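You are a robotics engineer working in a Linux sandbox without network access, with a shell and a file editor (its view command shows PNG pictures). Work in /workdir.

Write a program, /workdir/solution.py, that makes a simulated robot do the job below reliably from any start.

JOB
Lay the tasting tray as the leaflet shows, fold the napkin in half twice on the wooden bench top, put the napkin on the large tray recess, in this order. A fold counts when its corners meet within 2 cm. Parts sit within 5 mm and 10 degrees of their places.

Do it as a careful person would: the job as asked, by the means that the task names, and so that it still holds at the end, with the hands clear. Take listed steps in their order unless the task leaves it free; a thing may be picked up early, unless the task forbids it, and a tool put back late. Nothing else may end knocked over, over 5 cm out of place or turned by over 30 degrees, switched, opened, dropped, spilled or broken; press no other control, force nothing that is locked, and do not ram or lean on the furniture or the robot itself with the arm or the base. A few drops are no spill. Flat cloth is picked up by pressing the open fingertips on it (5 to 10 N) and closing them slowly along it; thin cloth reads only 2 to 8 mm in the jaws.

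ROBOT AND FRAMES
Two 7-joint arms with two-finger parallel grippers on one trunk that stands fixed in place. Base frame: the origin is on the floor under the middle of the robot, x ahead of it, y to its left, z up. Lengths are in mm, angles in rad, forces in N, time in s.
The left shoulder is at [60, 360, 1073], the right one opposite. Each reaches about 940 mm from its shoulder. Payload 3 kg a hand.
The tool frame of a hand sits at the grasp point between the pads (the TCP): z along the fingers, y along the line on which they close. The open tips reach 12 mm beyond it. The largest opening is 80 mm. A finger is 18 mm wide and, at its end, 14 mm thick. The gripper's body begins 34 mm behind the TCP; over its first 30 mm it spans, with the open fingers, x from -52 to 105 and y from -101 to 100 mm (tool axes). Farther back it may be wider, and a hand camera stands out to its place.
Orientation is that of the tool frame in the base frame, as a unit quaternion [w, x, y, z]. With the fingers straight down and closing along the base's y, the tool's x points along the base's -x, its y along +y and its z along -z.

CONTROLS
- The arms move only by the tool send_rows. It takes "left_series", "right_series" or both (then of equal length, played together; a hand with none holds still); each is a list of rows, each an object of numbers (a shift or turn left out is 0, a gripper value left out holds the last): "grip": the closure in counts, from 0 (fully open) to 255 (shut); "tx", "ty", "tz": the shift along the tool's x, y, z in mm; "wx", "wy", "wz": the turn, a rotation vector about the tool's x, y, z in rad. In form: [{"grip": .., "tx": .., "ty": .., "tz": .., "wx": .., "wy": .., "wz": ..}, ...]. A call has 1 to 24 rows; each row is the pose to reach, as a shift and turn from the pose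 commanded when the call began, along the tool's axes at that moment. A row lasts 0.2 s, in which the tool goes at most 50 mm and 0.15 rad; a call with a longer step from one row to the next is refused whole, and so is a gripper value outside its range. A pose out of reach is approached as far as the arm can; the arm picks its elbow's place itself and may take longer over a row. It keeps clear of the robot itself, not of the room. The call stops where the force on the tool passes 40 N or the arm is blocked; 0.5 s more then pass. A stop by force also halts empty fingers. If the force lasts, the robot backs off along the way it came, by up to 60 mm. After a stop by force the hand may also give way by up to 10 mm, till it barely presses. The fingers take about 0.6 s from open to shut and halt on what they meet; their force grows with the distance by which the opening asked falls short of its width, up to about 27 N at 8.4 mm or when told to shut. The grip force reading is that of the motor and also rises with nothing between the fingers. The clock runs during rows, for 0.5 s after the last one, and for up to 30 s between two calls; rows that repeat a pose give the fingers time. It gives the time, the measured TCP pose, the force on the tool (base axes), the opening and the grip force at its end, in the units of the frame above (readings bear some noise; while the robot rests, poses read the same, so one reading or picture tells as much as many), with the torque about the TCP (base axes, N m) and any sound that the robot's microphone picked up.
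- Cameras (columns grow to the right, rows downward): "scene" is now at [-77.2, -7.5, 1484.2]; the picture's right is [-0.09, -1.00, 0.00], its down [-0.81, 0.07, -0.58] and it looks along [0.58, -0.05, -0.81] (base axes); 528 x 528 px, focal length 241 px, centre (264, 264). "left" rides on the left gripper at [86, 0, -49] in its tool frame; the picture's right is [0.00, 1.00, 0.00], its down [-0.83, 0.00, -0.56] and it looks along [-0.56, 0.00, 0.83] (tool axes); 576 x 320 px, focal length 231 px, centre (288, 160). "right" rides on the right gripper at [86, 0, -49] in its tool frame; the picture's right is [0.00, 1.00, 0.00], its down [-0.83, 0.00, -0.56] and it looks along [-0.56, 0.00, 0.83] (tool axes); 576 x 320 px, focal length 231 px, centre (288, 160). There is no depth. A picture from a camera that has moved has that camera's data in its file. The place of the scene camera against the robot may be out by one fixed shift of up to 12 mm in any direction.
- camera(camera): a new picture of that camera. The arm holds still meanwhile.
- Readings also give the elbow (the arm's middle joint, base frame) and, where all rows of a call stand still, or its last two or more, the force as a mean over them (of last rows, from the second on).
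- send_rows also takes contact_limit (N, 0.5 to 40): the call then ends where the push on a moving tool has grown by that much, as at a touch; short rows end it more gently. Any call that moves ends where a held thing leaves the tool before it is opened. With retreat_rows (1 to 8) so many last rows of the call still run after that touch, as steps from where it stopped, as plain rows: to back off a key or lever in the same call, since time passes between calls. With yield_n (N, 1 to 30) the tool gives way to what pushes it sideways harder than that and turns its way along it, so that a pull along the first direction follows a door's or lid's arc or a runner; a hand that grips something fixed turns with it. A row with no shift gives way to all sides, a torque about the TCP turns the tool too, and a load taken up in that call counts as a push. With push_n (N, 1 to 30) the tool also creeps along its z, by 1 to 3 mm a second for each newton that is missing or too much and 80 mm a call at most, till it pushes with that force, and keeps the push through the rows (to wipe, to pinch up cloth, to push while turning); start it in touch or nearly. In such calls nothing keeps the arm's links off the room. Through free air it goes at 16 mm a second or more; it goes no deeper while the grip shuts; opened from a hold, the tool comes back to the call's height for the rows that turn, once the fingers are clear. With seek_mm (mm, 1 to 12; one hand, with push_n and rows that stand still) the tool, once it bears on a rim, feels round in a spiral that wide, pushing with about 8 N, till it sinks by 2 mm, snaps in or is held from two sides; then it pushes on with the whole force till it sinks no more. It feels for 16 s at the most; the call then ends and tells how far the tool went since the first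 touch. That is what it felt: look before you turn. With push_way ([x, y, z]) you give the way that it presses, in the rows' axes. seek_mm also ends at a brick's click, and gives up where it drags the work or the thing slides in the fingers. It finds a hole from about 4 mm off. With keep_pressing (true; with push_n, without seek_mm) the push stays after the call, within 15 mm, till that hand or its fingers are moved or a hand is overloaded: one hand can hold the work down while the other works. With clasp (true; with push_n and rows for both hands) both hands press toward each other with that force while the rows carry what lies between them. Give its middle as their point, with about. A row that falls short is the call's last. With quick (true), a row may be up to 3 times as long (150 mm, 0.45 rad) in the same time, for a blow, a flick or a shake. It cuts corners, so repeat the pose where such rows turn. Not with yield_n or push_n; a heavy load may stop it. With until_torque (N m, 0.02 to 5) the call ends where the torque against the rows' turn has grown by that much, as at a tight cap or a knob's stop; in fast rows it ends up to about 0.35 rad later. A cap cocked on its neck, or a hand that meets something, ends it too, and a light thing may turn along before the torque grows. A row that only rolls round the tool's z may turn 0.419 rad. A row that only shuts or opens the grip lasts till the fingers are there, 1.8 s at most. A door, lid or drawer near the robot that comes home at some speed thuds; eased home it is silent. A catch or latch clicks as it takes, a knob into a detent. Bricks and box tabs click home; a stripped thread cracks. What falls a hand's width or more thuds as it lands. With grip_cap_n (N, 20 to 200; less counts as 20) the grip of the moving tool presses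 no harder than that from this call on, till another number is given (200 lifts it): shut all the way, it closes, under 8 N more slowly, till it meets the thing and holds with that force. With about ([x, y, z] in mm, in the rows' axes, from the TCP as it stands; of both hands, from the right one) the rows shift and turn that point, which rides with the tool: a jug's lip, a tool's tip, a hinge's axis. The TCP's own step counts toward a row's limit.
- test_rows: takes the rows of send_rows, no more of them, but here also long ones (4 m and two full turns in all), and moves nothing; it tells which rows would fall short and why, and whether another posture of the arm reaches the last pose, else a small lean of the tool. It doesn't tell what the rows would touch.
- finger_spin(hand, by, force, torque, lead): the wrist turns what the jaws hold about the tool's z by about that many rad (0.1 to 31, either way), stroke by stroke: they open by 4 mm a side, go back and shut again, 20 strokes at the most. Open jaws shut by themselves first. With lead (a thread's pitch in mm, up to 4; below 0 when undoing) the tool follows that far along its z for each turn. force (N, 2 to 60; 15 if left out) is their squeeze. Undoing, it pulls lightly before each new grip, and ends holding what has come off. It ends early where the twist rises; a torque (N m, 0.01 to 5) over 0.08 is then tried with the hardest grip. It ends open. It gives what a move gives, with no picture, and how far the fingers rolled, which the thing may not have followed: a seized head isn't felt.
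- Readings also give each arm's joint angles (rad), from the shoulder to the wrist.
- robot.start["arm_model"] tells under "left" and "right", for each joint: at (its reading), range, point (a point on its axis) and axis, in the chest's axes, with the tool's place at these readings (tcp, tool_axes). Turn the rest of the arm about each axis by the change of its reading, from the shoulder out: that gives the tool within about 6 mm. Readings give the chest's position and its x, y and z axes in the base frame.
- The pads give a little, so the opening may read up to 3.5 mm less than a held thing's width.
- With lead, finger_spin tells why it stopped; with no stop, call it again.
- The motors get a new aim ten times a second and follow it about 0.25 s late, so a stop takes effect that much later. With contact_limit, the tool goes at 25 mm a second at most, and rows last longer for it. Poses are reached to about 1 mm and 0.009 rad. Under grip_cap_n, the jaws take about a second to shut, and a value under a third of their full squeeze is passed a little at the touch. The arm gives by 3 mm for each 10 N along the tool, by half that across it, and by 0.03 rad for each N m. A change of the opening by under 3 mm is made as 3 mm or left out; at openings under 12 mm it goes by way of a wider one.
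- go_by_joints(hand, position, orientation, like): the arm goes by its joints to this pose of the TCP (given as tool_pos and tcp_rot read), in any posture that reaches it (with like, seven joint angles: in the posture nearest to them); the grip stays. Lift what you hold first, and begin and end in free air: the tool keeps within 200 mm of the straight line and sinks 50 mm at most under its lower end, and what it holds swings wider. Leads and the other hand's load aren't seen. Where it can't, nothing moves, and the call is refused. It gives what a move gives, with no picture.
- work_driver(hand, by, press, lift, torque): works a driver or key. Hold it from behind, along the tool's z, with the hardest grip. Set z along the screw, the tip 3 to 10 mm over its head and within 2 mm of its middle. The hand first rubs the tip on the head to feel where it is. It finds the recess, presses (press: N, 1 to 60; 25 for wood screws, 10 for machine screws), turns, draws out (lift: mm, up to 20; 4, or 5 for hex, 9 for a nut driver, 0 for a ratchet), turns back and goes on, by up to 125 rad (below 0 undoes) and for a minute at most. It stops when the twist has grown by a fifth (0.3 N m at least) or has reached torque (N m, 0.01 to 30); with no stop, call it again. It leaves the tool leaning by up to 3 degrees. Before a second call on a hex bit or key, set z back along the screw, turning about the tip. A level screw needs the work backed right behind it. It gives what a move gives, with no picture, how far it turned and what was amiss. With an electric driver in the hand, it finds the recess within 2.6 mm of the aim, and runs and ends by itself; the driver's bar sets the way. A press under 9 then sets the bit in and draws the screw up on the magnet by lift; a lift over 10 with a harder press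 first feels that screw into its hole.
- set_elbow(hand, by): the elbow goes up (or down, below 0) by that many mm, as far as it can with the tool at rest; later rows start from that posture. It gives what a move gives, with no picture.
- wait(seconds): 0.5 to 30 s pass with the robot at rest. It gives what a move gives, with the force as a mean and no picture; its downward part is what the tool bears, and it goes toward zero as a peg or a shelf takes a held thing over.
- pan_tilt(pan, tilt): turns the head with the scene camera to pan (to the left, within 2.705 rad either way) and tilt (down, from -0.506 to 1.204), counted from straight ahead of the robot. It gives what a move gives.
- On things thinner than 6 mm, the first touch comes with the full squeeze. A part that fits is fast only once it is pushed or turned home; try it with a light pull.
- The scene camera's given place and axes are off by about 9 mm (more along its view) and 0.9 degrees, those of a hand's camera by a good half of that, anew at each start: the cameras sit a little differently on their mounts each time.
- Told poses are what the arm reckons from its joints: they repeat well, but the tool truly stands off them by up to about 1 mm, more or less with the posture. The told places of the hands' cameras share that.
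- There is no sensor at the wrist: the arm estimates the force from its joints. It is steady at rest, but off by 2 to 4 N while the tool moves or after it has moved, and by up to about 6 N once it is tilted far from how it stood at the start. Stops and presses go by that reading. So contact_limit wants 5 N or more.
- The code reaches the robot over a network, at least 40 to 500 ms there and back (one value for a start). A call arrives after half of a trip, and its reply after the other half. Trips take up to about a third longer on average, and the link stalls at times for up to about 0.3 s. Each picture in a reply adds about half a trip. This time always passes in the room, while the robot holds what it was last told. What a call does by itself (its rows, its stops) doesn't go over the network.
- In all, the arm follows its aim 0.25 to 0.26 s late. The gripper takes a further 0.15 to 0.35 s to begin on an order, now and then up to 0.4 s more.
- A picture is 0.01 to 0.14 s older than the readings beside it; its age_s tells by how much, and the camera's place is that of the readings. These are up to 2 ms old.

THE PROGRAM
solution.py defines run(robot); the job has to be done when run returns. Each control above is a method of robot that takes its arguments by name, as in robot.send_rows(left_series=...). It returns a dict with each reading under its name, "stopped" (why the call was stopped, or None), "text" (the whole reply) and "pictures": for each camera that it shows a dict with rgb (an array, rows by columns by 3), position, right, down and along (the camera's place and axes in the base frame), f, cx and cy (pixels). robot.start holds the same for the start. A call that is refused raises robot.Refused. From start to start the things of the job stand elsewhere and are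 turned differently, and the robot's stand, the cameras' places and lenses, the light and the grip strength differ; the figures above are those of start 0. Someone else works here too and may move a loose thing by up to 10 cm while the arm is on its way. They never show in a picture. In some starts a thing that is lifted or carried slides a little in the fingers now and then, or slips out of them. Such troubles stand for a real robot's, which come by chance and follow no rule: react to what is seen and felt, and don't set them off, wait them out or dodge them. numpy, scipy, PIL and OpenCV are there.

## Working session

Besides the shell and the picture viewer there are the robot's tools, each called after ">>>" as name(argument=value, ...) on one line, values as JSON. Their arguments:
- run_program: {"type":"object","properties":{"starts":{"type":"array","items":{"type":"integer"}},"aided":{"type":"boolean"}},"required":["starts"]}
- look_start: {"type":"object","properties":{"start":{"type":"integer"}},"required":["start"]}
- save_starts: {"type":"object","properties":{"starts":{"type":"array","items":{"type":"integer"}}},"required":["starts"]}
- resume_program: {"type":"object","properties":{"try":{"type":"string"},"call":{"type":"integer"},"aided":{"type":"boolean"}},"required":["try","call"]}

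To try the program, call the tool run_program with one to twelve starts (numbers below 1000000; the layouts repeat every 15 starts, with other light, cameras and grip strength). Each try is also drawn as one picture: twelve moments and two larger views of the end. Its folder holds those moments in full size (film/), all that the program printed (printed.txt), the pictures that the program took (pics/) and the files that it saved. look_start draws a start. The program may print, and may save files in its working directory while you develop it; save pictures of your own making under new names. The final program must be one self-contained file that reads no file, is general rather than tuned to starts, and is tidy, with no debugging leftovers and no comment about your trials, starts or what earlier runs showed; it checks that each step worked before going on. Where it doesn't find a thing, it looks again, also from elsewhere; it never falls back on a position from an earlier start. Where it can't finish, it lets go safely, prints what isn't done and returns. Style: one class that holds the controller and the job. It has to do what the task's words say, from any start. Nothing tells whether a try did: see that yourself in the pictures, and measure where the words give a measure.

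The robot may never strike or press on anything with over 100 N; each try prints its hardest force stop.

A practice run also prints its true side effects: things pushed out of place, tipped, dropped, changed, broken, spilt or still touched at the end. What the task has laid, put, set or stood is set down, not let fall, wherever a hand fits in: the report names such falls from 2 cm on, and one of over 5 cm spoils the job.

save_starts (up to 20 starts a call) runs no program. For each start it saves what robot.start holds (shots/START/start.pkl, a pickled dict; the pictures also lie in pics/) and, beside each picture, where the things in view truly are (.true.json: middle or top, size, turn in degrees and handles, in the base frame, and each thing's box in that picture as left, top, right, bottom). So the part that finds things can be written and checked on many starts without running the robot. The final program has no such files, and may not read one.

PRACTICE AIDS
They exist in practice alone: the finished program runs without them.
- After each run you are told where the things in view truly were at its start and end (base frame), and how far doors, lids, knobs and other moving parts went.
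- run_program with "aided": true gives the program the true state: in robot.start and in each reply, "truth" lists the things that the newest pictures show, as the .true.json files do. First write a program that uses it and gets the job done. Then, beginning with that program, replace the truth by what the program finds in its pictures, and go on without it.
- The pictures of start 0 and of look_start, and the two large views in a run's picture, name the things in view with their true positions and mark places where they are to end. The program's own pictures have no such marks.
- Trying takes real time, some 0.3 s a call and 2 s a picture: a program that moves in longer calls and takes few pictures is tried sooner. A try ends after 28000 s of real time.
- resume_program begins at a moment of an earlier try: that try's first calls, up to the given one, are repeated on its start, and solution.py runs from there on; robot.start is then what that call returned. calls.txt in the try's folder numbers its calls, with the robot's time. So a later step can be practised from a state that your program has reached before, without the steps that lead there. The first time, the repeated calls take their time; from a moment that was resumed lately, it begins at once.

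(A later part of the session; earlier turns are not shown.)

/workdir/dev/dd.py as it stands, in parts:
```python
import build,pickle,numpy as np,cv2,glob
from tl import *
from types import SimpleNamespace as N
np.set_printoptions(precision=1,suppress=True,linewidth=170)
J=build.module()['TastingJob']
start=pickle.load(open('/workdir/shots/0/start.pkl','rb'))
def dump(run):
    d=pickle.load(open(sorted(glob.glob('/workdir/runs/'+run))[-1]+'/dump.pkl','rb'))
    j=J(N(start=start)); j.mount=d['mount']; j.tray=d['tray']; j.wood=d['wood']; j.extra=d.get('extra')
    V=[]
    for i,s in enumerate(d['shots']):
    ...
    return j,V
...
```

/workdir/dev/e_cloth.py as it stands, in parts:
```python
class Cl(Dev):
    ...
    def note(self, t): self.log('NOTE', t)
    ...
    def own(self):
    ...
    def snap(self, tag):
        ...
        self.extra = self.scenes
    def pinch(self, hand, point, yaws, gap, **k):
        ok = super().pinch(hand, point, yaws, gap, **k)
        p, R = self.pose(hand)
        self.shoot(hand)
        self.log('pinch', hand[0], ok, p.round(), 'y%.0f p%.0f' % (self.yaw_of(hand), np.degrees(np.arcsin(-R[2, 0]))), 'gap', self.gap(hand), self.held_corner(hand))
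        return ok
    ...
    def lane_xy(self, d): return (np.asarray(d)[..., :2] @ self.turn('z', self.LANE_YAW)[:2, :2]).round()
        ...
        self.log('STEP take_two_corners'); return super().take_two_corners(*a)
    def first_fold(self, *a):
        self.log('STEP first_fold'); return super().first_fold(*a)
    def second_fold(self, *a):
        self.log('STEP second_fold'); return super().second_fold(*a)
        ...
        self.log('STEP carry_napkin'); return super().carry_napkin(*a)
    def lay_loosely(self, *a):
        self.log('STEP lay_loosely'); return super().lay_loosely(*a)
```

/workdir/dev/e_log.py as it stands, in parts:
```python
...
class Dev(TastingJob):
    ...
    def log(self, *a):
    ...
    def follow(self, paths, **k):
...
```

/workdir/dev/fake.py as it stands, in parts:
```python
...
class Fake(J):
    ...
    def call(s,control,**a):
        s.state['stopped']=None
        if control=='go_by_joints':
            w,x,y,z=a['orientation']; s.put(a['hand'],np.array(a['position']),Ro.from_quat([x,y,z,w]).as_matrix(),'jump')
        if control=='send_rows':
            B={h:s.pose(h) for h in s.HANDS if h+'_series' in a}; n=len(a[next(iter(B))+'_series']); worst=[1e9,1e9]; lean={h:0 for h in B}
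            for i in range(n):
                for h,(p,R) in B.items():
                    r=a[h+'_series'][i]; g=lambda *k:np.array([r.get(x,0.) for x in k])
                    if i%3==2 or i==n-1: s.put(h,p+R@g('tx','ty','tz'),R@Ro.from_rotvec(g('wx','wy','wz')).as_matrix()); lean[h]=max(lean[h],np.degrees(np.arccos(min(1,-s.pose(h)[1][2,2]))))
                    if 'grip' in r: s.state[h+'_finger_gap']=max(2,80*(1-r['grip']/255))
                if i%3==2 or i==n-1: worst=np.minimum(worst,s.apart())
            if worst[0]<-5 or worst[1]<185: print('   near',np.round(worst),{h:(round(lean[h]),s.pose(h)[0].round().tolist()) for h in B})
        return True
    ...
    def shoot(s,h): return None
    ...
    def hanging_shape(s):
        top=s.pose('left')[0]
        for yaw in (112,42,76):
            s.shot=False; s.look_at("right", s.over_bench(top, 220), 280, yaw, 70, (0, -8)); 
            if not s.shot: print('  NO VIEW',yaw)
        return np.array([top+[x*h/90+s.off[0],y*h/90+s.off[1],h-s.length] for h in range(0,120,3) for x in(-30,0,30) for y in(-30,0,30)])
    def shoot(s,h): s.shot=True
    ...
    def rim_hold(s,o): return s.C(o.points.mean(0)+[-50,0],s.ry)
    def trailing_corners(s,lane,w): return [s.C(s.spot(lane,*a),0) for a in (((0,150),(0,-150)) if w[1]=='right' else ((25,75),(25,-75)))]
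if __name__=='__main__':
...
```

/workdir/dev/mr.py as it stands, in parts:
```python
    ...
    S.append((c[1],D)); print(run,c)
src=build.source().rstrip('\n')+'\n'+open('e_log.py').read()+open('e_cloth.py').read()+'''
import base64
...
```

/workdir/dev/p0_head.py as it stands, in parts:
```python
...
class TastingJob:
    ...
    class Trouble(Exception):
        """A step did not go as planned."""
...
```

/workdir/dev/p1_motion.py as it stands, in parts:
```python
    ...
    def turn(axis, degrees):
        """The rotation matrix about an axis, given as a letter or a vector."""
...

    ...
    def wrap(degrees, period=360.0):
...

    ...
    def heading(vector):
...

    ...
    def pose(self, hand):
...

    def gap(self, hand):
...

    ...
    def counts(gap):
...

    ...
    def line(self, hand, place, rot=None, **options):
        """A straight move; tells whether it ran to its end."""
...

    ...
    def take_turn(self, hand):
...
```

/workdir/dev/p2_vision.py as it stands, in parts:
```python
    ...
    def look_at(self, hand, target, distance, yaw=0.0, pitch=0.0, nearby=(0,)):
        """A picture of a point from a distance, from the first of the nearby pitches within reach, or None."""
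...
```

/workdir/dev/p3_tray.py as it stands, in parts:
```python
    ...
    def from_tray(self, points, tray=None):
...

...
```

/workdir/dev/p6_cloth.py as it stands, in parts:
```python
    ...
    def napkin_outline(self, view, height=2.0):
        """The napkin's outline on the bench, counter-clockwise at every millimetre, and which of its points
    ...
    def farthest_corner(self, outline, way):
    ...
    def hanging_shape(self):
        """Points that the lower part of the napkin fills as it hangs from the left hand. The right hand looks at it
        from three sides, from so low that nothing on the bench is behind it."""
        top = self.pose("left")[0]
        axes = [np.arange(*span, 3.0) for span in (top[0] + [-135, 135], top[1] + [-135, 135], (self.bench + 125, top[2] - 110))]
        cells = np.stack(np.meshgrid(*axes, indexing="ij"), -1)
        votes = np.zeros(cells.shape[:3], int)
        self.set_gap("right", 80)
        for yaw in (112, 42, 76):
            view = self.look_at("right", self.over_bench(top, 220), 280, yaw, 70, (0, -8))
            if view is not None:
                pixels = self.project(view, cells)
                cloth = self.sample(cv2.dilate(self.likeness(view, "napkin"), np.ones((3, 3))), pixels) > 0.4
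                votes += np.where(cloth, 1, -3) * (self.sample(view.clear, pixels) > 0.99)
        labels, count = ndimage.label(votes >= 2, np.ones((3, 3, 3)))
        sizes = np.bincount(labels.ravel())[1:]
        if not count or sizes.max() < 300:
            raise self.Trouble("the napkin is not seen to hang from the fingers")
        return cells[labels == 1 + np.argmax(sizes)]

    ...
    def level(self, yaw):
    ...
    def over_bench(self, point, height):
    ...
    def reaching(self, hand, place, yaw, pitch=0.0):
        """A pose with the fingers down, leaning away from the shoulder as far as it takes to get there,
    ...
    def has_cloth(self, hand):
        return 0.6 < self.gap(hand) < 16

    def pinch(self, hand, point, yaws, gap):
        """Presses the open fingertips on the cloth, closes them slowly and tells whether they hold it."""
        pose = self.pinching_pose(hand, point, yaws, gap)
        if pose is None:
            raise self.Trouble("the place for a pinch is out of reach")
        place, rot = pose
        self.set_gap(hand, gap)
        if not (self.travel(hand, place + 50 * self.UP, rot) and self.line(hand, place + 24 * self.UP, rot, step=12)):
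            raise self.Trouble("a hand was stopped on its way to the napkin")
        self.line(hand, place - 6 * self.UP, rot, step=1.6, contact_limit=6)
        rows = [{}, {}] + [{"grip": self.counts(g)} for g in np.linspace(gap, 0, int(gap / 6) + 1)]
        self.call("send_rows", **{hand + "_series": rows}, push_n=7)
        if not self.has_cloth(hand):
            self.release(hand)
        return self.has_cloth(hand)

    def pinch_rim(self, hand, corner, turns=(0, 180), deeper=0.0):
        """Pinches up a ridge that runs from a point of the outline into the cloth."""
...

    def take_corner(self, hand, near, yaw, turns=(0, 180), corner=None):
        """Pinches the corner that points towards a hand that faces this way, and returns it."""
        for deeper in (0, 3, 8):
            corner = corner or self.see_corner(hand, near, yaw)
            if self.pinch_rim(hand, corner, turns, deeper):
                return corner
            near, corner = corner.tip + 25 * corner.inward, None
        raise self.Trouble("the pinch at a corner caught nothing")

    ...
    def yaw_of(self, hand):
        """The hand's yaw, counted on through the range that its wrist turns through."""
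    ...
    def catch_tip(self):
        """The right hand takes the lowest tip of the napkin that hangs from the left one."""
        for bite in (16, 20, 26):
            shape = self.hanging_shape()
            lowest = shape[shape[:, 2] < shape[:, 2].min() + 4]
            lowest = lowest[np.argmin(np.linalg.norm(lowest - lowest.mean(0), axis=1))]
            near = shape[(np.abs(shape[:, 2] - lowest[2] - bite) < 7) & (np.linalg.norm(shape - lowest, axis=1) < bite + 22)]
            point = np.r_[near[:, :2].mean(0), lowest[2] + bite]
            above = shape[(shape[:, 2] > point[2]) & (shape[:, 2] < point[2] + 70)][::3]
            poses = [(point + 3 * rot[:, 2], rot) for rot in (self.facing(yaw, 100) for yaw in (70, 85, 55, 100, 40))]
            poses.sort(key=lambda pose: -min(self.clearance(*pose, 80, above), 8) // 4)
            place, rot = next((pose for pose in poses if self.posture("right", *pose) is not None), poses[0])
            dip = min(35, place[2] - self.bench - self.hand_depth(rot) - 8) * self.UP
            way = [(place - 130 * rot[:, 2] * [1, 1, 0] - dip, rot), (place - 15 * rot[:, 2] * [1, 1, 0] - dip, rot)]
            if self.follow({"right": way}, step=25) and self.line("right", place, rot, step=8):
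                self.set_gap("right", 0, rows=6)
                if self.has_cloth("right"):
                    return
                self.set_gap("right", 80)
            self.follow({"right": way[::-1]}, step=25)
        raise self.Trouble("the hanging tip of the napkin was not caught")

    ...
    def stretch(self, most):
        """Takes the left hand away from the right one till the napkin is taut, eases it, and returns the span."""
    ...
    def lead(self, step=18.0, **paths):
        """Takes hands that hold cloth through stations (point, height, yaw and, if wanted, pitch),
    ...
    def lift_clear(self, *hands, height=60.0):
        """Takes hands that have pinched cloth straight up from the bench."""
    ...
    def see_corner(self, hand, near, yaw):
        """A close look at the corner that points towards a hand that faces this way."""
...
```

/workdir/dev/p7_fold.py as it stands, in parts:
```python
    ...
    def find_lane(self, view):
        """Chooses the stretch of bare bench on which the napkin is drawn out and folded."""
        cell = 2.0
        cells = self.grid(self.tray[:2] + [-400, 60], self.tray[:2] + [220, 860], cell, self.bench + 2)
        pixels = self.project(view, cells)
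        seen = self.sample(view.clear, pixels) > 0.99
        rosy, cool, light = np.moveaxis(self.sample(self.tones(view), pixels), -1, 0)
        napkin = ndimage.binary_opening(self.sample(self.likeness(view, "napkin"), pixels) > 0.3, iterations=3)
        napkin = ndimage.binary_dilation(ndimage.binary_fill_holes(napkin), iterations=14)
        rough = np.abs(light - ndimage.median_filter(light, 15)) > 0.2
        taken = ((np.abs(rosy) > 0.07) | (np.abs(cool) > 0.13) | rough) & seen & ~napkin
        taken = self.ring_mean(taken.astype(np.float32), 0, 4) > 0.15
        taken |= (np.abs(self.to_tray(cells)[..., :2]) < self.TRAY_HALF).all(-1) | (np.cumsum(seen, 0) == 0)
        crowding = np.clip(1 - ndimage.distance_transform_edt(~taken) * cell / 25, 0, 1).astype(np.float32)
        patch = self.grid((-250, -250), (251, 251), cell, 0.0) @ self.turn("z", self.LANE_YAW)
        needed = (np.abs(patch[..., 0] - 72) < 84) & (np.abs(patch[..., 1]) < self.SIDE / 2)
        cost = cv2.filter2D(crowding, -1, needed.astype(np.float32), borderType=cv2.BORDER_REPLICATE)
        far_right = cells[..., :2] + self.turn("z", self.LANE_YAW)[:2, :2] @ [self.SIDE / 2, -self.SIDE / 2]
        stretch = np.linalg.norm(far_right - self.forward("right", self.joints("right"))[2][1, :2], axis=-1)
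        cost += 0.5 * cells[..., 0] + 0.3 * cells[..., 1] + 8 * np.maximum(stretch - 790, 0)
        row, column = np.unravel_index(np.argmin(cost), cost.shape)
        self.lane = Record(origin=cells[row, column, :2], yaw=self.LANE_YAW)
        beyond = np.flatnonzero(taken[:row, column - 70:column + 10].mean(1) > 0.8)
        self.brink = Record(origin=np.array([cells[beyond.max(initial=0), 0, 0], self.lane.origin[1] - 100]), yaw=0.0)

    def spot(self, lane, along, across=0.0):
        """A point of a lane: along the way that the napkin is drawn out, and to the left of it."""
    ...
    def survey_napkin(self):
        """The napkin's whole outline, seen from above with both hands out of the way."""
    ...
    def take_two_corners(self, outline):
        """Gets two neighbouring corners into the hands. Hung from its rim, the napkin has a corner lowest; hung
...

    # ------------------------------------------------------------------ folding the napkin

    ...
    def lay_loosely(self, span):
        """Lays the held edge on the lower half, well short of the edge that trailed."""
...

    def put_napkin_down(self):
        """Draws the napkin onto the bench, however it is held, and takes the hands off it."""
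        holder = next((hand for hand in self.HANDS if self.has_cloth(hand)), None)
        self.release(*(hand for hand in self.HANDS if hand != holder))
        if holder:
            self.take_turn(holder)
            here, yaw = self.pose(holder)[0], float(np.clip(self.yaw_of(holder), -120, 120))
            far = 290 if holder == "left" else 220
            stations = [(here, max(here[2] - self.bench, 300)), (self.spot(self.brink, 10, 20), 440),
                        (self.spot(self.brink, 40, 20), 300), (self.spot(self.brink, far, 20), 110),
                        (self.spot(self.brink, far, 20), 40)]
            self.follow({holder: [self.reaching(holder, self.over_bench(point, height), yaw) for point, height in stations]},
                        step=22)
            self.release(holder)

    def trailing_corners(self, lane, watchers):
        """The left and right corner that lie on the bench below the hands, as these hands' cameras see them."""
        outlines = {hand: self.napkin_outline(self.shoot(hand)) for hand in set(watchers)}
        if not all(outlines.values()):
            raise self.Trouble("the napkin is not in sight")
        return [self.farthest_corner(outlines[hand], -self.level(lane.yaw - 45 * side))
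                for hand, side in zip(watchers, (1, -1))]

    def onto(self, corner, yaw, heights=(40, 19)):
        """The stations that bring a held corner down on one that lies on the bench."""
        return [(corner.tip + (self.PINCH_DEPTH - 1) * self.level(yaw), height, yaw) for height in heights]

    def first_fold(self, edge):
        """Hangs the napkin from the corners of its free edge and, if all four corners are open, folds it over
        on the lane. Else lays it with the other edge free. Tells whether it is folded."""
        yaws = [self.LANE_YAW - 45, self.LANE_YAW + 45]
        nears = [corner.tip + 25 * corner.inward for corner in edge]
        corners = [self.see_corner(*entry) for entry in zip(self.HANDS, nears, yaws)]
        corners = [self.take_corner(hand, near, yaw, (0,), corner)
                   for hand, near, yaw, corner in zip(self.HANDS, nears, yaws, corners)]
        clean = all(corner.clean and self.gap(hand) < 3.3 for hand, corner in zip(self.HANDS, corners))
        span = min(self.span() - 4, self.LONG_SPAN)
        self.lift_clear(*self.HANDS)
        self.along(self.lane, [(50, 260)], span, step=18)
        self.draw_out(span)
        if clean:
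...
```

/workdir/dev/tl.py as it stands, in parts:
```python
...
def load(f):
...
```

```bash
cd /workdir/dev; python3 - <<'E'
import re
s=open('p6_cloth.py').read()
s=s.replace("for yaw in (112, 42, 76):","for yaw in (112, 52, 82):")
s=s.replace('''        return 0.6 < self.gap(hand) < 16
''','''        return 0.6 < self.gap(hand) < 16 and self.state[hand + "_grasp_force"] > 3
''')
s=s.replace('''def pinch(self, hand, point, yaws, gap):''','''def pinch(self, hand, point, yaws, gap, force=7):''')
s=s.replace('''        rows = [{}, {}] + [{"grip": self.counts(g)} for g in np.linspace(gap, 0, int(gap / 6) + 1)]
        self.call("send_rows", **{hand + "_series": rows}, push_n=7)
''','''        rows = [{}] * (2 * force - 12) + [{"grip": self.counts(g)} for g in np.linspace(gap, 0, int(gap / 6) + 1)]
        self.call("send_rows", **{hand + "_series": rows}, push_n=force)
''')
s=s.replace('''    def take_corner(self, hand, near, yaw, turns=(0, 180), corner=None):
        """Pinches the corner that points towards a hand that faces this way, and returns it."""
        for deeper in (0, 3, 8):
            corner = corner or self.see_corner(hand, near, yaw)
            if self.pinch_rim(hand, corner, turns, deeper):
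                return corner
            near, corner = corner.tip + 25 * corner.inward, None
''','''    def take_corner(self, hand, near, yaw, turns):
        """Pinches the corner that points towards a hand that faces this way, and returns it."""
        for deeper in (0, 3, 8):
            corner = self.see_corner(hand, near, yaw)
            if self.pinch_rim(hand, corner, turns, deeper):
                return corner
            near = corner.tip + 25 * corner.inward
''')
s=s.replace('''            shape = self.hanging_shape()
            lowest = shape[''','''            shape = self.hanging_shape()
            above = shape[:, 2].min() - self.bench - 215
            if above > 35:
                self.line("left", self.pose("left")[0] - above * self.UP, step=12)
                self.call("wait", seconds=1.0)
                shape = self.hanging_shape()
            lowest = shape[''')
open('p6_cloth.py','w').write(s)

s=open('p7_fold.py').read()
s=s.replace("needed = (np.abs(patch[..., 0] - 72) < 84) & (np.abs(patch[..., 1]) < self.SIDE / 2)",
"needed = (patch[..., 0] > 0.15 * patch[..., 1] - 55) & (patch[..., 0] < 156) & (np.abs(patch[..., 1]) < self.SIDE / 2)")
i=s.index("    # ------------------------------------------------------------------ folding the napkin")
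s=s[:i]+'''    def put_napkin_down(self):
        """Draws the napkin onto the bench, however it is held, and takes the hands off it."""
        holder = next((hand for hand in self.HANDS if self.has_cloth(hand)), None)
        self.release(*(hand for hand in self.HANDS if hand != holder))
        if holder:
            self.take_turn(holder)
            here, yaw = self.pose(holder)[0], float(np.clip(self.yaw_of(holder), -120, 120))
            far = 290 if holder == "left" else 220
            stations = [(here, max(here[2] - self.bench, 300)), (self.spot(self.brink, 10, 20), 440),
                        (self.spot(self.brink, 40, 20), 300), (self.spot(self.brink, far, 20), 110),
                        (self.spot(self.brink, far, 20), 40)]
            self.follow({holder: [self.reaching(holder, self.over_bench(point, height), yaw) for point, height in stations]},
                        step=22)
            self.release(holder)

    # ------------------------------------------------------------------ folding the napkin

    LONG_SPAN = SIDE - 28

    def near_corners(self, outlines, yaw):
        """The left and the right corner of the edge that is nearest to one who faces this way."""
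        if not all(outlines):
            raise self.Trouble("the napkin is not in sight")
        return [self.farthest_corner(outline, -self.level(yaw - 45 * side)) for outline, side in zip(outlines, (1, -1))]

    def trailing_corners(self, span):
        """Swings the held edge back over the half that lies on the lane, and looks at the two corners of that half."""
        self.along(self.lane, [(140, 130), (75, 75)], span)
        return self.near_corners([self.napkin_outline(self.shoot(hand)) for hand in self.HANDS], self.LANE_YAW)

    def draw_out(self, span):
        """Lets the napkin hang from both hands and lays its lower half flat on the lane. Returns that half's corners."""
        for _ in range(3):
            self.along(self.lane, [(-60, 330)], span, step=18)
            self.call("wait", seconds=1.0)
            far = 170.0
            self.along(self.lane, [(-45, 300), (65, 240), (far, 160)], span)
            for _ in range(3):
                corners = self.trailing_corners(span)
                flat = (all(corner.clean for corner in corners)
                        and abs(np.linalg.norm(corners[0].tip - corners[1].tip) - self.SIDE - 3) < 12)
                short = (self.lane.origin - corners[1].tip) @ self.level(self.LANE_YAW)
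                if not flat or short < 12:
                    break
                far = min(far + short, 225)
                self.along(self.lane, [(140, 130), (far, 160)], span)
            if flat:
                return corners
            self.along(self.lane, [(110, 140), (20, 290)], span)
        raise self.Trouble("the napkin does not lie flat on the bench")

    def retake_right_corner(self, corners, span):
        """The corner that was caught in the air is laid on the bare bench and pinched afresh, close to its tip."""
        along, across = self.level(self.LANE_YAW), self.level(self.LANE_YAW + 90)
        left = corners[0].tip - 25 * along - 13 * across
        right = corners[1].tip - 42 * along + max(self.SIDE - 8 - span, 0) * across
        self.lead(10, left=[(left, 55, self.LANE_YAW - 45), (left, 45, self.LANE_YAW - 45)],
                  right=[(right + 10 * along, 45, self.LANE_YAW + 45), (right, 20, self.LANE_YAW + 45)])
        self.release("right")
        self.take_corner("right", right + 15 * along, self.LANE_YAW + 30, (0,))
        self.lift_clear("right", height=45)
        self.along(self.lane, [(50, 105)], self.LONG_SPAN)

    def press_corners(self):
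        """Lets go of the corners that both hands hold on the bench, and pats down the ridges that the pinches leave."""
        poses = {hand: self.pose(hand) for hand in self.HANDS}
        self.release(*self.HANDS)
        self.follow({hand: [(place + height * self.UP, rot, gap) for height, gap in ((50, 12), (30, 12), (-3, 12), (60, 12))]
                     for hand, (place, rot) in poses.items()}, step=8)

    def first_fold(self, outline):
        """Opens the napkin, lays one half on the lane and the corners of the other half on its corners."""
        self.take_two_corners(outline)
        self.lift_clear(*self.HANDS)
        self.along(self.lane, [(20, 240), (-40, 330)], 222, step=18)
        span = self.stretch(self.SIDE + 10)
        self.retake_right_corner(self.draw_out(span), span)
        corners = self.trailing_corners(self.LONG_SPAN)
        if not all(corner.clean for corner in corners):
            raise self.Trouble("the lower corners no longer lie flat")
        yaws = [self.LANE_YAW - 45, self.LANE_YAW + 45]
        self.lead(8, **{hand: [(corner.tip + (self.PINCH_DEPTH - 1) * self.level(yaw), height, yaw) for height in (40, 19)]
                        for hand, corner, yaw in zip(self.HANDS, corners, yaws)})
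        self.press_corners()

    def second_fold(self, outline):
        """Lifts the strip by a ridge across its middle, so that its halves hang together, and draws them over the bench's
        front edge, which wipes them flat. The new crease ends up facing the tray."""
        left, right = (corner.tip for corner in self.near_corners([outline] * 2, self.LANE_YAW))
        yaw = self.heading(left - right) - 90
        middle = (left + right) / 2 + self.SIDE / 4 * self.level(yaw)
        if not self.pinch("left", middle, (yaw,), 78, 10):
            raise self.Trouble("the pinch at the strip's middle caught nothing")
        self.lift_clear("left")
        self.lead(10, left=[(middle, 210, yaw)])
        base = np.array([self.brink.origin[0], self.from_tray((0, self.TRAY_HALF[1], 0))[1]])
        self.lead(left=[(base + [-50, 230], 210, -90)])
        self.call("wait", seconds=1.0)
        self.lead(12, left=[(base + (x, y), height, turn) for x, y, height, turn in (
            (-50, 230, 45, -90), (60, 230, 35, -90), (165, 230, 32, -90), (215, 205, 30, -120), (230, 160, 28, -155),
            (190, 85, 24, -190), (188, 76, 20, -190))])
        self.release("left")

    def carry_napkin(self, outline):
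        """Draws the folded napkin by its last crease over the tray's rim, and squares it up in the recess."""
        square = self.rectangle(outline)
        yaw = self.wrap(square.yaw, 90) - 90
        local = (outline.points - square.middle) @ self.turn("z", yaw)[:2, :2]
        crease = local[np.abs(local[:, 1]) < 12, 0].max()
        self.take_turn("right")
        if not any(self.pinch("right", square.middle + (crease - depth) * self.level(yaw), (yaw,), 36) for depth in (9, 14)):
            raise self.Trouble("the pinch at the folded napkin caught nothing")
        self.lift_clear("right", height=42)
        self.lead(8, right=[(self.from_tray((x, y, 0)), height, self.tray[3] + turn) for x, y, height, turn in (
            (15, 175, 42, -70), (3, 80, 40, -90), (0, 40, 30, -90))])
        goal = self.from_tray((*self.HOLLOWS["napkin"][:2], 0))[:2]
        for _ in range(3):
            view = self.look_at("left", self.from_tray((0, 160, 0)), 300, -60, 15, (0, 10, 20))
            far, near = self.near_corners([view and self.napkin_outline(view, 12)] * 2, self.tray[3] - 90)
            askew = self.wrap(self.heading(far.tip - near.tip) - self.tray[3])
            middle = (far.tip + near.tip) / 2 + square.long / 2 * self.level(self.tray[3] + askew - 90)
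            if np.linalg.norm(goal - middle) < 2.5 and abs(askew) < 5 or np.linalg.norm(goal - middle) > 40:
                break
            arm = self.turn("z", -askew)[:2, :2] @ (self.pose("right")[0][:2] - middle)
            self.lead(4, right=[(goal + arm, 28, self.yaw_of("right") - askew)])
        self.release("right")

    def is_folded(self, outline, long):
        shape = self.rectangle(outline)
        return -12 < shape.long - long < 32 and -12 < shape.short - self.SIDE / 2 < 22 and shape.fill > 0.85

    def do_napkin(self):
        folds = 0
        for _ in range(self.ROUNDS):
            try:
                outline = self.survey_napkin()
                if folds == 2 and self.is_folded(outline, self.SIDE / 2):
                    self.carry_napkin(outline)
                    return
                if folds == 1 and self.is_folded(outline, self.SIDE):
                    self.second_fold(outline)
                    folds = 2
                else:
                    self.first_fold(outline)
                    folds = 1
            except self.Trouble as trouble:
                self.note(trouble)
                folds = 0
                self.put_napkin_down()
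        raise self.Trouble("the napkin could not be folded")

    ROUNDS = 4
'''
open('p7_fold.py','w').write(s)

s=open('e_cloth.py').read()
s=s.replace("def pinch(self, hand, point, yaws, gap, **k):\n        ok = super().pinch(hand, point, yaws, gap, **k)","def pinch(self, hand, point, yaws, gap, *k):\n        ok = super().pinch(hand, point, yaws, gap, *k)")
s=s.replace("""    def lay_loosely(self, *a):
        self.log('STEP lay_loosely'); return super().lay_loosely(*a)
""","""    def retake_right_corner(self, *a):
        self.log('STEP retake'); return super().retake_right_corner(*a)
    def release(self, *hands, **k):
        P = [self.pose(h)[0] for h in hands]
        super().release(*hands, **k)
        if len(hands) == 2:
            self.snap('released'); self.log('MARK released', self.lane_xy(np.array(P)[:, :2] - self.lane.origin).tolist(), self.corner_list())
    def corner_list(self):
        C = self.own(); return np.c_[self.lane_xy(C[:, :2] - self.lane.origin), C[:, 2] - 740].astype(int).tolist()
    def trailing_corners(self, span):
        c = super().trailing_corners(span); self.log('MARK trailing', self.lane_xy(np.array([k.tip for k in c]) - self.lane.origin).tolist(), [k.clean for k in c], self.corner_list()); return c
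""")
s=s.replace("""    def first_fold(self, *a):
        self.log('STEP first_fold'); return super().first_fold(*a)
""","")
open('e_cloth.py','w').write(s)

s=open('fake.py').read()
s=s.replace("for yaw in (112,42,76):","for yaw in (112,52,82):")
s=s.replace("if 'grip' in r: s.state[h+'_finger_gap']=max(2,80*(1-r['grip']/255))","if 'grip' in r: s.state[h+'_finger_gap']=max(2,80*(1-r['grip']/255)); s.state[h+'_grasp_force']=20*(r['grip']>250)")
i=s.index("    def trailing_corners")
s=s[:i]+'''    def napkin_outline(s,*a): return True
    def near_corners(s,o,yaw):
        if yaw<-60: return [s.C(s.from_tray((x,190,0))[:2],0) for x in (80,-72)]
        return [s.C(s.spot(s.lane,s.t,a),0) for a in (152,-152)]
    def rectangle(s,o): return N(middle=o.points.mean(0),yaw=s.sq,long=160)
if __name__=='__main__':
  for run in sys.argv[1:]:
    f=Fake(run); v=[v for v in f.V if 'survey' in v.tag] or [v for v in f.V if v.hand=='left']
    J.find_lane(f,v[0]); TL=f.from_tray((0,212.5,0))[1]; print(run,'lane',f.lane.origin,f.brink.origin,'TL %.0f'%TL); f.stage=''
    o=N(points=np.array([f.lane.origin+[140,-40]]))
    for f.length,f.ry,f.off,f.t in ((260,0,(60,60),-30),(400,-170,(-60,-60),30)):
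        print('fold1',f.length); f.take_turn('left'); f.first_fold(o)
    f.t=0; print('fold2'); f.take_turn('left'); f.stage='f2'; f.second_fold(o)
    f.sq=10; c=np.array([f.brink.origin[0]+178,TL+140]); print('carry'); f.carry_napkin(N(points=c+np.array([f.level(a)*78 for a in range(0,360,5)])))
'''
open('fake.py','w').write(s)
E
python3 fake.py 027_start7 027_start1 027_start5 027_start14 2>&1 | cut -c1-200; python3 - <<'E'
import json,glob
for f in glob.glob('/workdir/shots/0/**/*.true.json',recursive=True)[:3]:
    for t in (lambda d:d if isinstance(d,list) else d.get('things',d))(json.load(open(f))):
        if t['name']=='napkin': print(t)
E
```

```text
027_start7 lane [703.6 280.7] [551.6 180.7] TL 45
fold1 260
fold1 400
fold2
carry
Traceback (most recent call last):
  File "/workdir/dev/fake.py", line 65, in <module>
    f.sq=10; c=np.array([f.brink.origin[0]+178,TL+140]); print('carry'); f.carry_napkin(N(points=c+np.array([f.level(a)*78 for a in range(0,360,5)])))
                                                                         ~~~~~~~~~~~~~~^^^^^^^^^^^^^^^^^^^^^^^^^^^^^^^^^^^^^^^^^^^^^^^^^^^^^^^^^^^^^^^
  File "job", line 1779, in carry_napkin
  File "job", line 1779, in <genexpr>
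  File "job", line 1448, in pinch
TastingJob.Trouble: the place for a pinch is out of reach
{'name': 'napkin', 'centre': [824.0, 244.0, 758.0], 'corners': [[812.0, 89.0, 751.0], [901.0, 132.0, 745.0], [938.0, 290.0, 741.0], [762.0, 351.0, 755.0]], 'top_z': 797.0, 'own_corners': [[816.0, 341.0, 741.0], [766.0, 268.0, 741.0], [832.0, 112.0, 741.0], [938.0, 290.0, 741.0]], 'lies_open': 0.35, 'box': [157, 187, 221, 215]}
{'name': 'napkin', 'centre': [824.0, 244.0, 758.0], 'corners': [[812.0, 89.0, 751.0], [901.0, 132.0, 745.0], [938.0, 290.0, 741.0], [762.0, 351.0, 755.0]], 'top_z': 797.0, 'own_corners': [[816.0, 341.0, 741.0], [766.0, 268.0, 741.0], [832.0, 112.0, 741.0], [938.0, 290.0, 741.0]], 'lies_open': 0.35, 'box': [461, 234, 576, 283]}
{'name': 'napkin', 'centre': [824.0, 244.0, 758.0], 'corners': [[812.0, 89.0, 751.0], [901.0, 132.0, 745.0], [938.0, 290.0, 741.0], [762.0, 351.0, 755.0]], 'top_z': 797.0, 'own_corners': [[816.0, 341.0, 741.0], [766.0, 268.0, 741.0], [832.0, 112.0, 741.0], [938.0, 290.0, 741.0]], 'lies_open': 0.35, 'box': [229, 182, 379, 248]}
```

```bash
cd /workdir/dev && cat p6_cloth.py
```

```text
    # ------------------------------------------------------------------ seeing the napkin

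    def napkin_outline(self, view, height=2.0):
        """The napkin's outline on the bench, counter-clockwise at every millimetre, and which of its points
        are truly its rim rather than the picture's; or None."""
        low = np.array([480.0, self.tray[1] - 100])
        pixels = self.project(view, self.grid(low, low + [560, 900], 1.0, self.bench + height))
        seen = self.sample(view.clear, pixels) > 0.99
        cloth = (self.sample(self.likeness(view, "napkin"), pixels) > 0.5) & seen
        cloth = cv2.morphologyEx(cloth.astype(np.uint8), cv2.MORPH_OPEN, np.ones((3, 3), np.uint8))
        cloth = cv2.morphologyEx(cloth, cv2.MORPH_CLOSE, np.ones((5, 5), np.uint8))
        contours = cv2.findContours(cloth, cv2.RETR_EXTERNAL, cv2.CHAIN_APPROX_NONE)[0]
        contour = max(contours, key=cv2.contourArea, default=None)
        if contour is None or cv2.contourArea(contour) < 1500:
            return None
        cells = ndimage.gaussian_filter1d(contour[:, 0, ::-1].astype(float), 1.5, axis=0, mode="wrap")
        run = np.r_[0, np.cumsum(np.linalg.norm(np.diff(cells, axis=0), axis=1))]
        cells = np.stack([np.interp(np.arange(run[-1]), run, column) for column in cells.T], -1)
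        inner = ndimage.binary_erosion(seen, iterations=4)
        return Record(points=low + cells, sure=inner[tuple(np.round(cells).astype(int).T)],
                      area=cv2.contourArea(contour))

    def corner_at(self, outline, index, legs=(10, 45)):
        """The corner at an outline's point: its tip, the way into the cloth, its opening angle, and whether
        it is clean, that is square, sharp and in full view."""
        point = outline.points[index]
        sides = [np.take(outline.points, index + side * np.arange(*legs), 0, mode="wrap") for side in (-1, 1)]
        ways = self.unit([side[len(side) // 2:].mean(0) - side[:len(side) // 2].mean(0) for side in sides])
        opening = (self.heading(ways[0]) - self.heading(ways[1])) % 360
        inward = self.level(self.heading(ways[1]) + opening / 2)
        tip, blunt = point, np.inf
        if 40 < opening < 140:
            meeting = sides[0].mean(0) + ways[0] * np.linalg.solve(ways.T, sides[1].mean(0) - sides[0].mean(0))[0]
            blunt = np.linalg.norm(outline.points - meeting, axis=1).min()
            tip = meeting if blunt < 6 else point
        sure = bool(np.take(outline.sure, index + np.arange(-25, 26), mode="wrap").all())
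        return Record(tip=tip, inward=inward, opening=opening, index=index, sure=sure, blunt=blunt,
                      clean=sure and blunt < 6 and 68 < opening < 112)

    def farthest_corner(self, outline, way):
        return self.corner_at(outline, int(np.argmax(outline.points @ np.asarray(way, float)[:2])))

    def corners(self, outline):
        """All corners that stand out from an outline."""
        ahead, behind = (np.roll(outline.points, shift, 0) - outline.points for shift in (-22, 22))
        sharpness = np.where(ahead[:, 0] * behind[:, 1] > ahead[:, 1] * behind[:, 0],
                             np.linalg.norm(ahead + behind, axis=1), 0)
        peaks = (sharpness == ndimage.maximum_filter1d(sharpness, 35, mode="wrap")) & (sharpness > 16)
        return [self.corner_at(outline, int(index)) for index in np.flatnonzero(peaks)]

    def crookedness(self, outline, first, last):
        """How far a stretch of an outline strays from the straight line between its ends."""
        points = np.take(outline.points, np.arange(min(first, last), max(first, last) + 1), 0, mode="wrap")
        return float(np.abs((points - points[0]) @ self.level(self.heading(points[-1] - points[0]) + 90)).max())

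    def rectangle(self, outline):
        """The rectangle round an outline: its middle, its short and long side, the heading of the long one,
        and the share of it that is cloth."""
        middle, sides, angle = cv2.minAreaRect(outline.points.astype(np.float32))
        return Record(middle=np.array(middle), short=min(sides), long=max(sides), fill=outline.area / np.prod(sides),
                      yaw=angle + 90 * (sides[1] > sides[0]))

    def hanging_shape(self):
        """Points that the lower part of the napkin fills as it hangs from the left hand. The right hand looks at it
        from three sides, from so low that nothing on the bench is behind it."""
        top = self.pose("left")[0]
        axes = [np.arange(*span, 3.0) for span in (top[0] + [-135, 135], top[1] + [-135, 135], (self.bench + 125, top[2] - 110))]
        cells = np.stack(np.meshgrid(*axes, indexing="ij"), -1)
        votes = np.zeros(cells.shape[:3], int)
        self.set_gap("right", 80)
        for yaw in (112, 52, 82):
            view = self.look_at("right", self.over_bench(top, 220), 280, yaw, 70, (0, -8))
            if view is not None:
                pixels = self.project(view, cells)
                cloth = self.sample(cv2.dilate(self.likeness(view, "napkin"), np.ones((3, 3))), pixels) > 0.4
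                votes += np.where(cloth, 1, -3) * (self.sample(view.clear, pixels) > 0.99)
        labels, count = ndimage.label(votes >= 2, np.ones((3, 3, 3)))
        sizes = np.bincount(labels.ravel())[1:]
        if not count or sizes.max() < 300:
            raise self.Trouble("the napkin is not seen to hang from the fingers")
        return cells[labels == 1 + np.argmax(sizes)]

    # ------------------------------------------------------------------ handling cloth

    BODY_HEIGHT = 19.0
    PINCH_DEPTH = 18.0

    def level(self, yaw):
        return self.turn("z", yaw)[:2, 0]

    def over_bench(self, point, height):
        return np.r_[point[:2], self.bench + height]

    def reaching(self, hand, place, yaw, pitch=0.0):
        """A pose with the fingers down, leaning away from the shoulder as far as it takes to get there,
        and raised if the hand would then touch the bench or its body the tray."""
        place = np.array(place, float)
        outward = (place - self.forward(hand, self.joints(hand))[2][1]) * [1, 1, 0]
        for angle in (0, 8, -8, 16, 24, 32, 42, 50):
            rot = self.turn(np.cross(outward, self.UP), angle) @ self.facing(yaw, pitch)
            if self.posture(hand, place + 6 * self.unit(outward), rot) is not None:
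                break
        depth = max(self.hand_depth(rot, 0.0) + 3, self.hand_depth(rot, 0.0, slice(2)) + self.BODY_HEIGHT)
        return np.r_[place[:2], max(place[2], self.bench + depth)], rot

    def pinching_pose(self, hand, point, yaws, gap):
        """A pose within reach that has both fingertips on the bench around a point, or None. It is the most upright
        one that closes most nearly the way of the first yaw."""
        for pitch, yaw in sorted(itertools.product((0, 7, -7, 14, -14, -22, -30, -35), yaws),
                                 key=lambda pair: abs(pair[0]) + abs(self.wrap(pair[1] - yaws[0], 180))):
            rot = self.facing(yaw, pitch)
            place = self.over_bench(point, self.hand_depth(rot, gap, slice(2, None))) - rot[:, 2] * [8, 8, 0]
            if all(self.posture(hand, place + shift, rot) is not None for shift in ([3, 0, -6], [0, 0, 60])):
                return place, rot
        return None

    def has_cloth(self, hand):
        return 0.6 < self.gap(hand) < 16 and self.state[hand + "_grasp_force"] > 3

    def pinch(self, hand, point, yaws, gap, force=7):
        """Presses the open fingertips on the cloth, closes them slowly and tells whether they hold it."""
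        pose = self.pinching_pose(hand, point, yaws, gap)
        if pose is None:
            raise self.Trouble("the place for a pinch is out of reach")
        place, rot = pose
        self.set_gap(hand, gap)
        if not (self.travel(hand, place + 50 * self.UP, rot) and self.line(hand, place + 24 * self.UP, rot, step=12)):
            raise self.Trouble("a hand was stopped on its way to the napkin")
        self.line(hand, place - 6 * self.UP, rot, step=1.6, contact_limit=6)
        rows = [{}] * (2 * force - 12) + [{"grip": self.counts(g)} for g in np.linspace(gap, 0, int(gap / 6) + 1)]
        self.call("send_rows", **{hand + "_series": rows}, push_n=force)
        if not self.has_cloth(hand):
            self.release(hand)
        return self.has_cloth(hand)

    def pinch_rim(self, hand, corner, turns=(0, 180), deeper=0.0):
        """Pinches up a ridge that runs from a point of the outline into the cloth."""
        return self.pinch(hand, corner.tip + (self.PINCH_DEPTH + deeper) * corner.inward,
                          self.heading(corner.inward) + np.array(turns), 44)

    def take_corner(self, hand, near, yaw, turns):
        """Pinches the corner that points towards a hand that faces this way, and returns it."""
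        for deeper in (0, 3, 8):
            corner = self.see_corner(hand, near, yaw)
            if self.pinch_rim(hand, corner, turns, deeper):
                return corner
            near = corner.tip + 25 * corner.inward
        raise self.Trouble("the pinch at a corner caught nothing")

    def release(self, *hands, gap=30.0):
        self.call("send_rows", **{hand + "_series": [{"grip": self.counts(max(g, self.gap(hand)))}
                                                     for g in np.linspace(10, gap, 4)] for hand in hands})
        self.follow({hand: [(self.pose(hand)[0] + 50 * self.UP, self.pose(hand)[1])] for hand in hands}, step=12)

    def yaw_of(self, hand):
        """The hand's yaw, counted on through the range that its wrist turns through."""
        (place, rot), angles = self.pose(hand), self.joints(hand)
        rough = self.heading(place - self.forward(hand, angles)[2][1]) + np.degrees(angles[6]) * (1 if hand == "left" else -1)
        return rough + self.wrap(self.heading(rot[:, 1]) - 90 - rough)

    def catch_tip(self):
        """The right hand takes the lowest tip of the napkin that hangs from the left one."""
        for bite in (16, 20, 26):
            shape = self.hanging_shape()
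            above = shape[:, 2].min() - self.bench - 215
            if above > 35:
                self.line("left", self.pose("left")[0] - above * self.UP, step=12)
                self.call("wait", seconds=1.0)
                shape = self.hanging_shape()
            lowest = shape[shape[:, 2] < shape[:, 2].min() + 4]
            lowest = lowest[np.argmin(np.linalg.norm(lowest - lowest.mean(0), axis=1))]
            near = shape[(np.abs(shape[:, 2] - lowest[2] - bite) < 7) & (np.linalg.norm(shape - lowest, axis=1) < bite + 22)]
            point = np.r_[near[:, :2].mean(0), lowest[2] + bite]
            above = shape[(shape[:, 2] > point[2]) & (shape[:, 2] < point[2] + 70)][::3]
            poses = [(point + 3 * rot[:, 2], rot) for rot in (self.facing(yaw, 100) for yaw in (70, 85, 55, 100, 40))]
            poses.sort(key=lambda pose: -min(self.clearance(*pose, 80, above), 8) // 4)
            place, rot = next((pose for pose in poses if self.posture("right", *pose) is not None), poses[0])
            dip = min(35, place[2] - self.bench - self.hand_depth(rot) - 8) * self.UP
            way = [(place - 130 * rot[:, 2] * [1, 1, 0] - dip, rot), (place - 15 * rot[:, 2] * [1, 1, 0] - dip, rot)]
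            if self.follow({"right": way}, step=25) and self.line("right", place, rot, step=8):
                self.set_gap("right", 0, rows=6)
                if self.has_cloth("right"):
                    return
                self.set_gap("right", 80)
            self.follow({"right": way[::-1]}, step=25)
        raise self.Trouble("the hanging tip of the napkin was not caught")

    def span(self):
        return float(np.linalg.norm(self.pose("left")[0] - self.pose("right")[0]))

    def stretch(self, most):
        """Takes the left hand away from the right one till the napkin is taut, eases it, and returns the span."""
        (left, rot), right = self.pose("left"), self.pose("right")[0]
        way = self.unit(left - right)
        self.line("left", right + most * way, rot, step=4, contact_limit=6)
        self.line("left", self.pose("left")[0] - 10 * way, rot, step=10)
        return self.span()

    def lead(self, step=18.0, **paths):
        """Takes hands that hold cloth through stations (point, height, yaw and, if wanted, pitch),
        and sees that they still hold it."""
        done = self.follow({hand: [self.reaching(hand, self.over_bench(point, height), *turns)
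                                   for point, height, *turns in path] for hand, path in paths.items()}, step=step)
        if not all(self.has_cloth(hand) for hand in paths):
            raise self.Trouble("the napkin slipped out of the fingers")
        if not done:
            raise self.Trouble("a hand that held the napkin was stopped")

    def lead_pair(self, stations, heading, span, stances=((45, 0), (45, 0)), step=18.0):
        """Takes both hands abreast through stations (middle, height). On the way to the first one they swing round
        to this heading and span, and each to its stance: how far it is turned inward, and its pitch."""
        (left, left_rot), (right, right_rot) = (self.pose(hand) for hand in self.HANDS)
        last = np.r_[(left + right)[:2] / 2, np.linalg.norm((left - right)[:2]), left[2] - self.bench, right[2] - self.bench,
                     self.wrap(self.heading(left - right) - 90), self.yaw_of("left"), self.yaw_of("right"),
                     [self.heading(-rot[2, ::-2]) for rot in (left_rot, right_rot)]]
        (left_splay, left_pitch), (right_splay, right_pitch) = stances
        paths = {hand: [] for hand in self.HANDS}
        for middle, height in stations:
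            goal = np.r_[middle, span, height, height, heading, heading - left_splay, heading + right_splay,
                         left_pitch, right_pitch]
            for values in np.linspace(last, goal, 2 + int(np.abs(goal - last)[5:].max() / 20))[1:]:
                for index, hand in enumerate(self.HANDS):
                    point = values[:2] + (0.5 - index) * values[2] * self.level(values[5] + 90)
                    paths[hand].append((point, *values[[3 + index, 6 + index, 8 + index]]))
            last = goal
        self.lead(step, **paths)

    def lift_clear(self, *hands, height=60.0):
        """Takes hands that have pinched cloth straight up from the bench."""
        places = {hand: self.pose(hand)[0] for hand in hands}
        self.follow({hand: [(self.over_bench(place, max(height, place[2] - self.bench)), self.pose(hand)[1])]
                     for hand, place in places.items()}, step=12)

    def see_corner(self, hand, near, yaw):
        """A close look at the corner that points towards a hand that faces this way."""
        self.set_gap(hand, 80)
        for _ in range(2):
            view = self.look_at(hand, self.over_bench(near, 0), 230, yaw, -15, (0, 10, 20, 30, 40))
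            outline = view and self.napkin_outline(view)
            if not outline:
                break
            corner = self.farthest_corner(outline, -self.level(yaw))
            if corner.sure:
                return corner
            near = corner.tip
        raise self.Trouble("the napkin's corner is not where it was laid")
```

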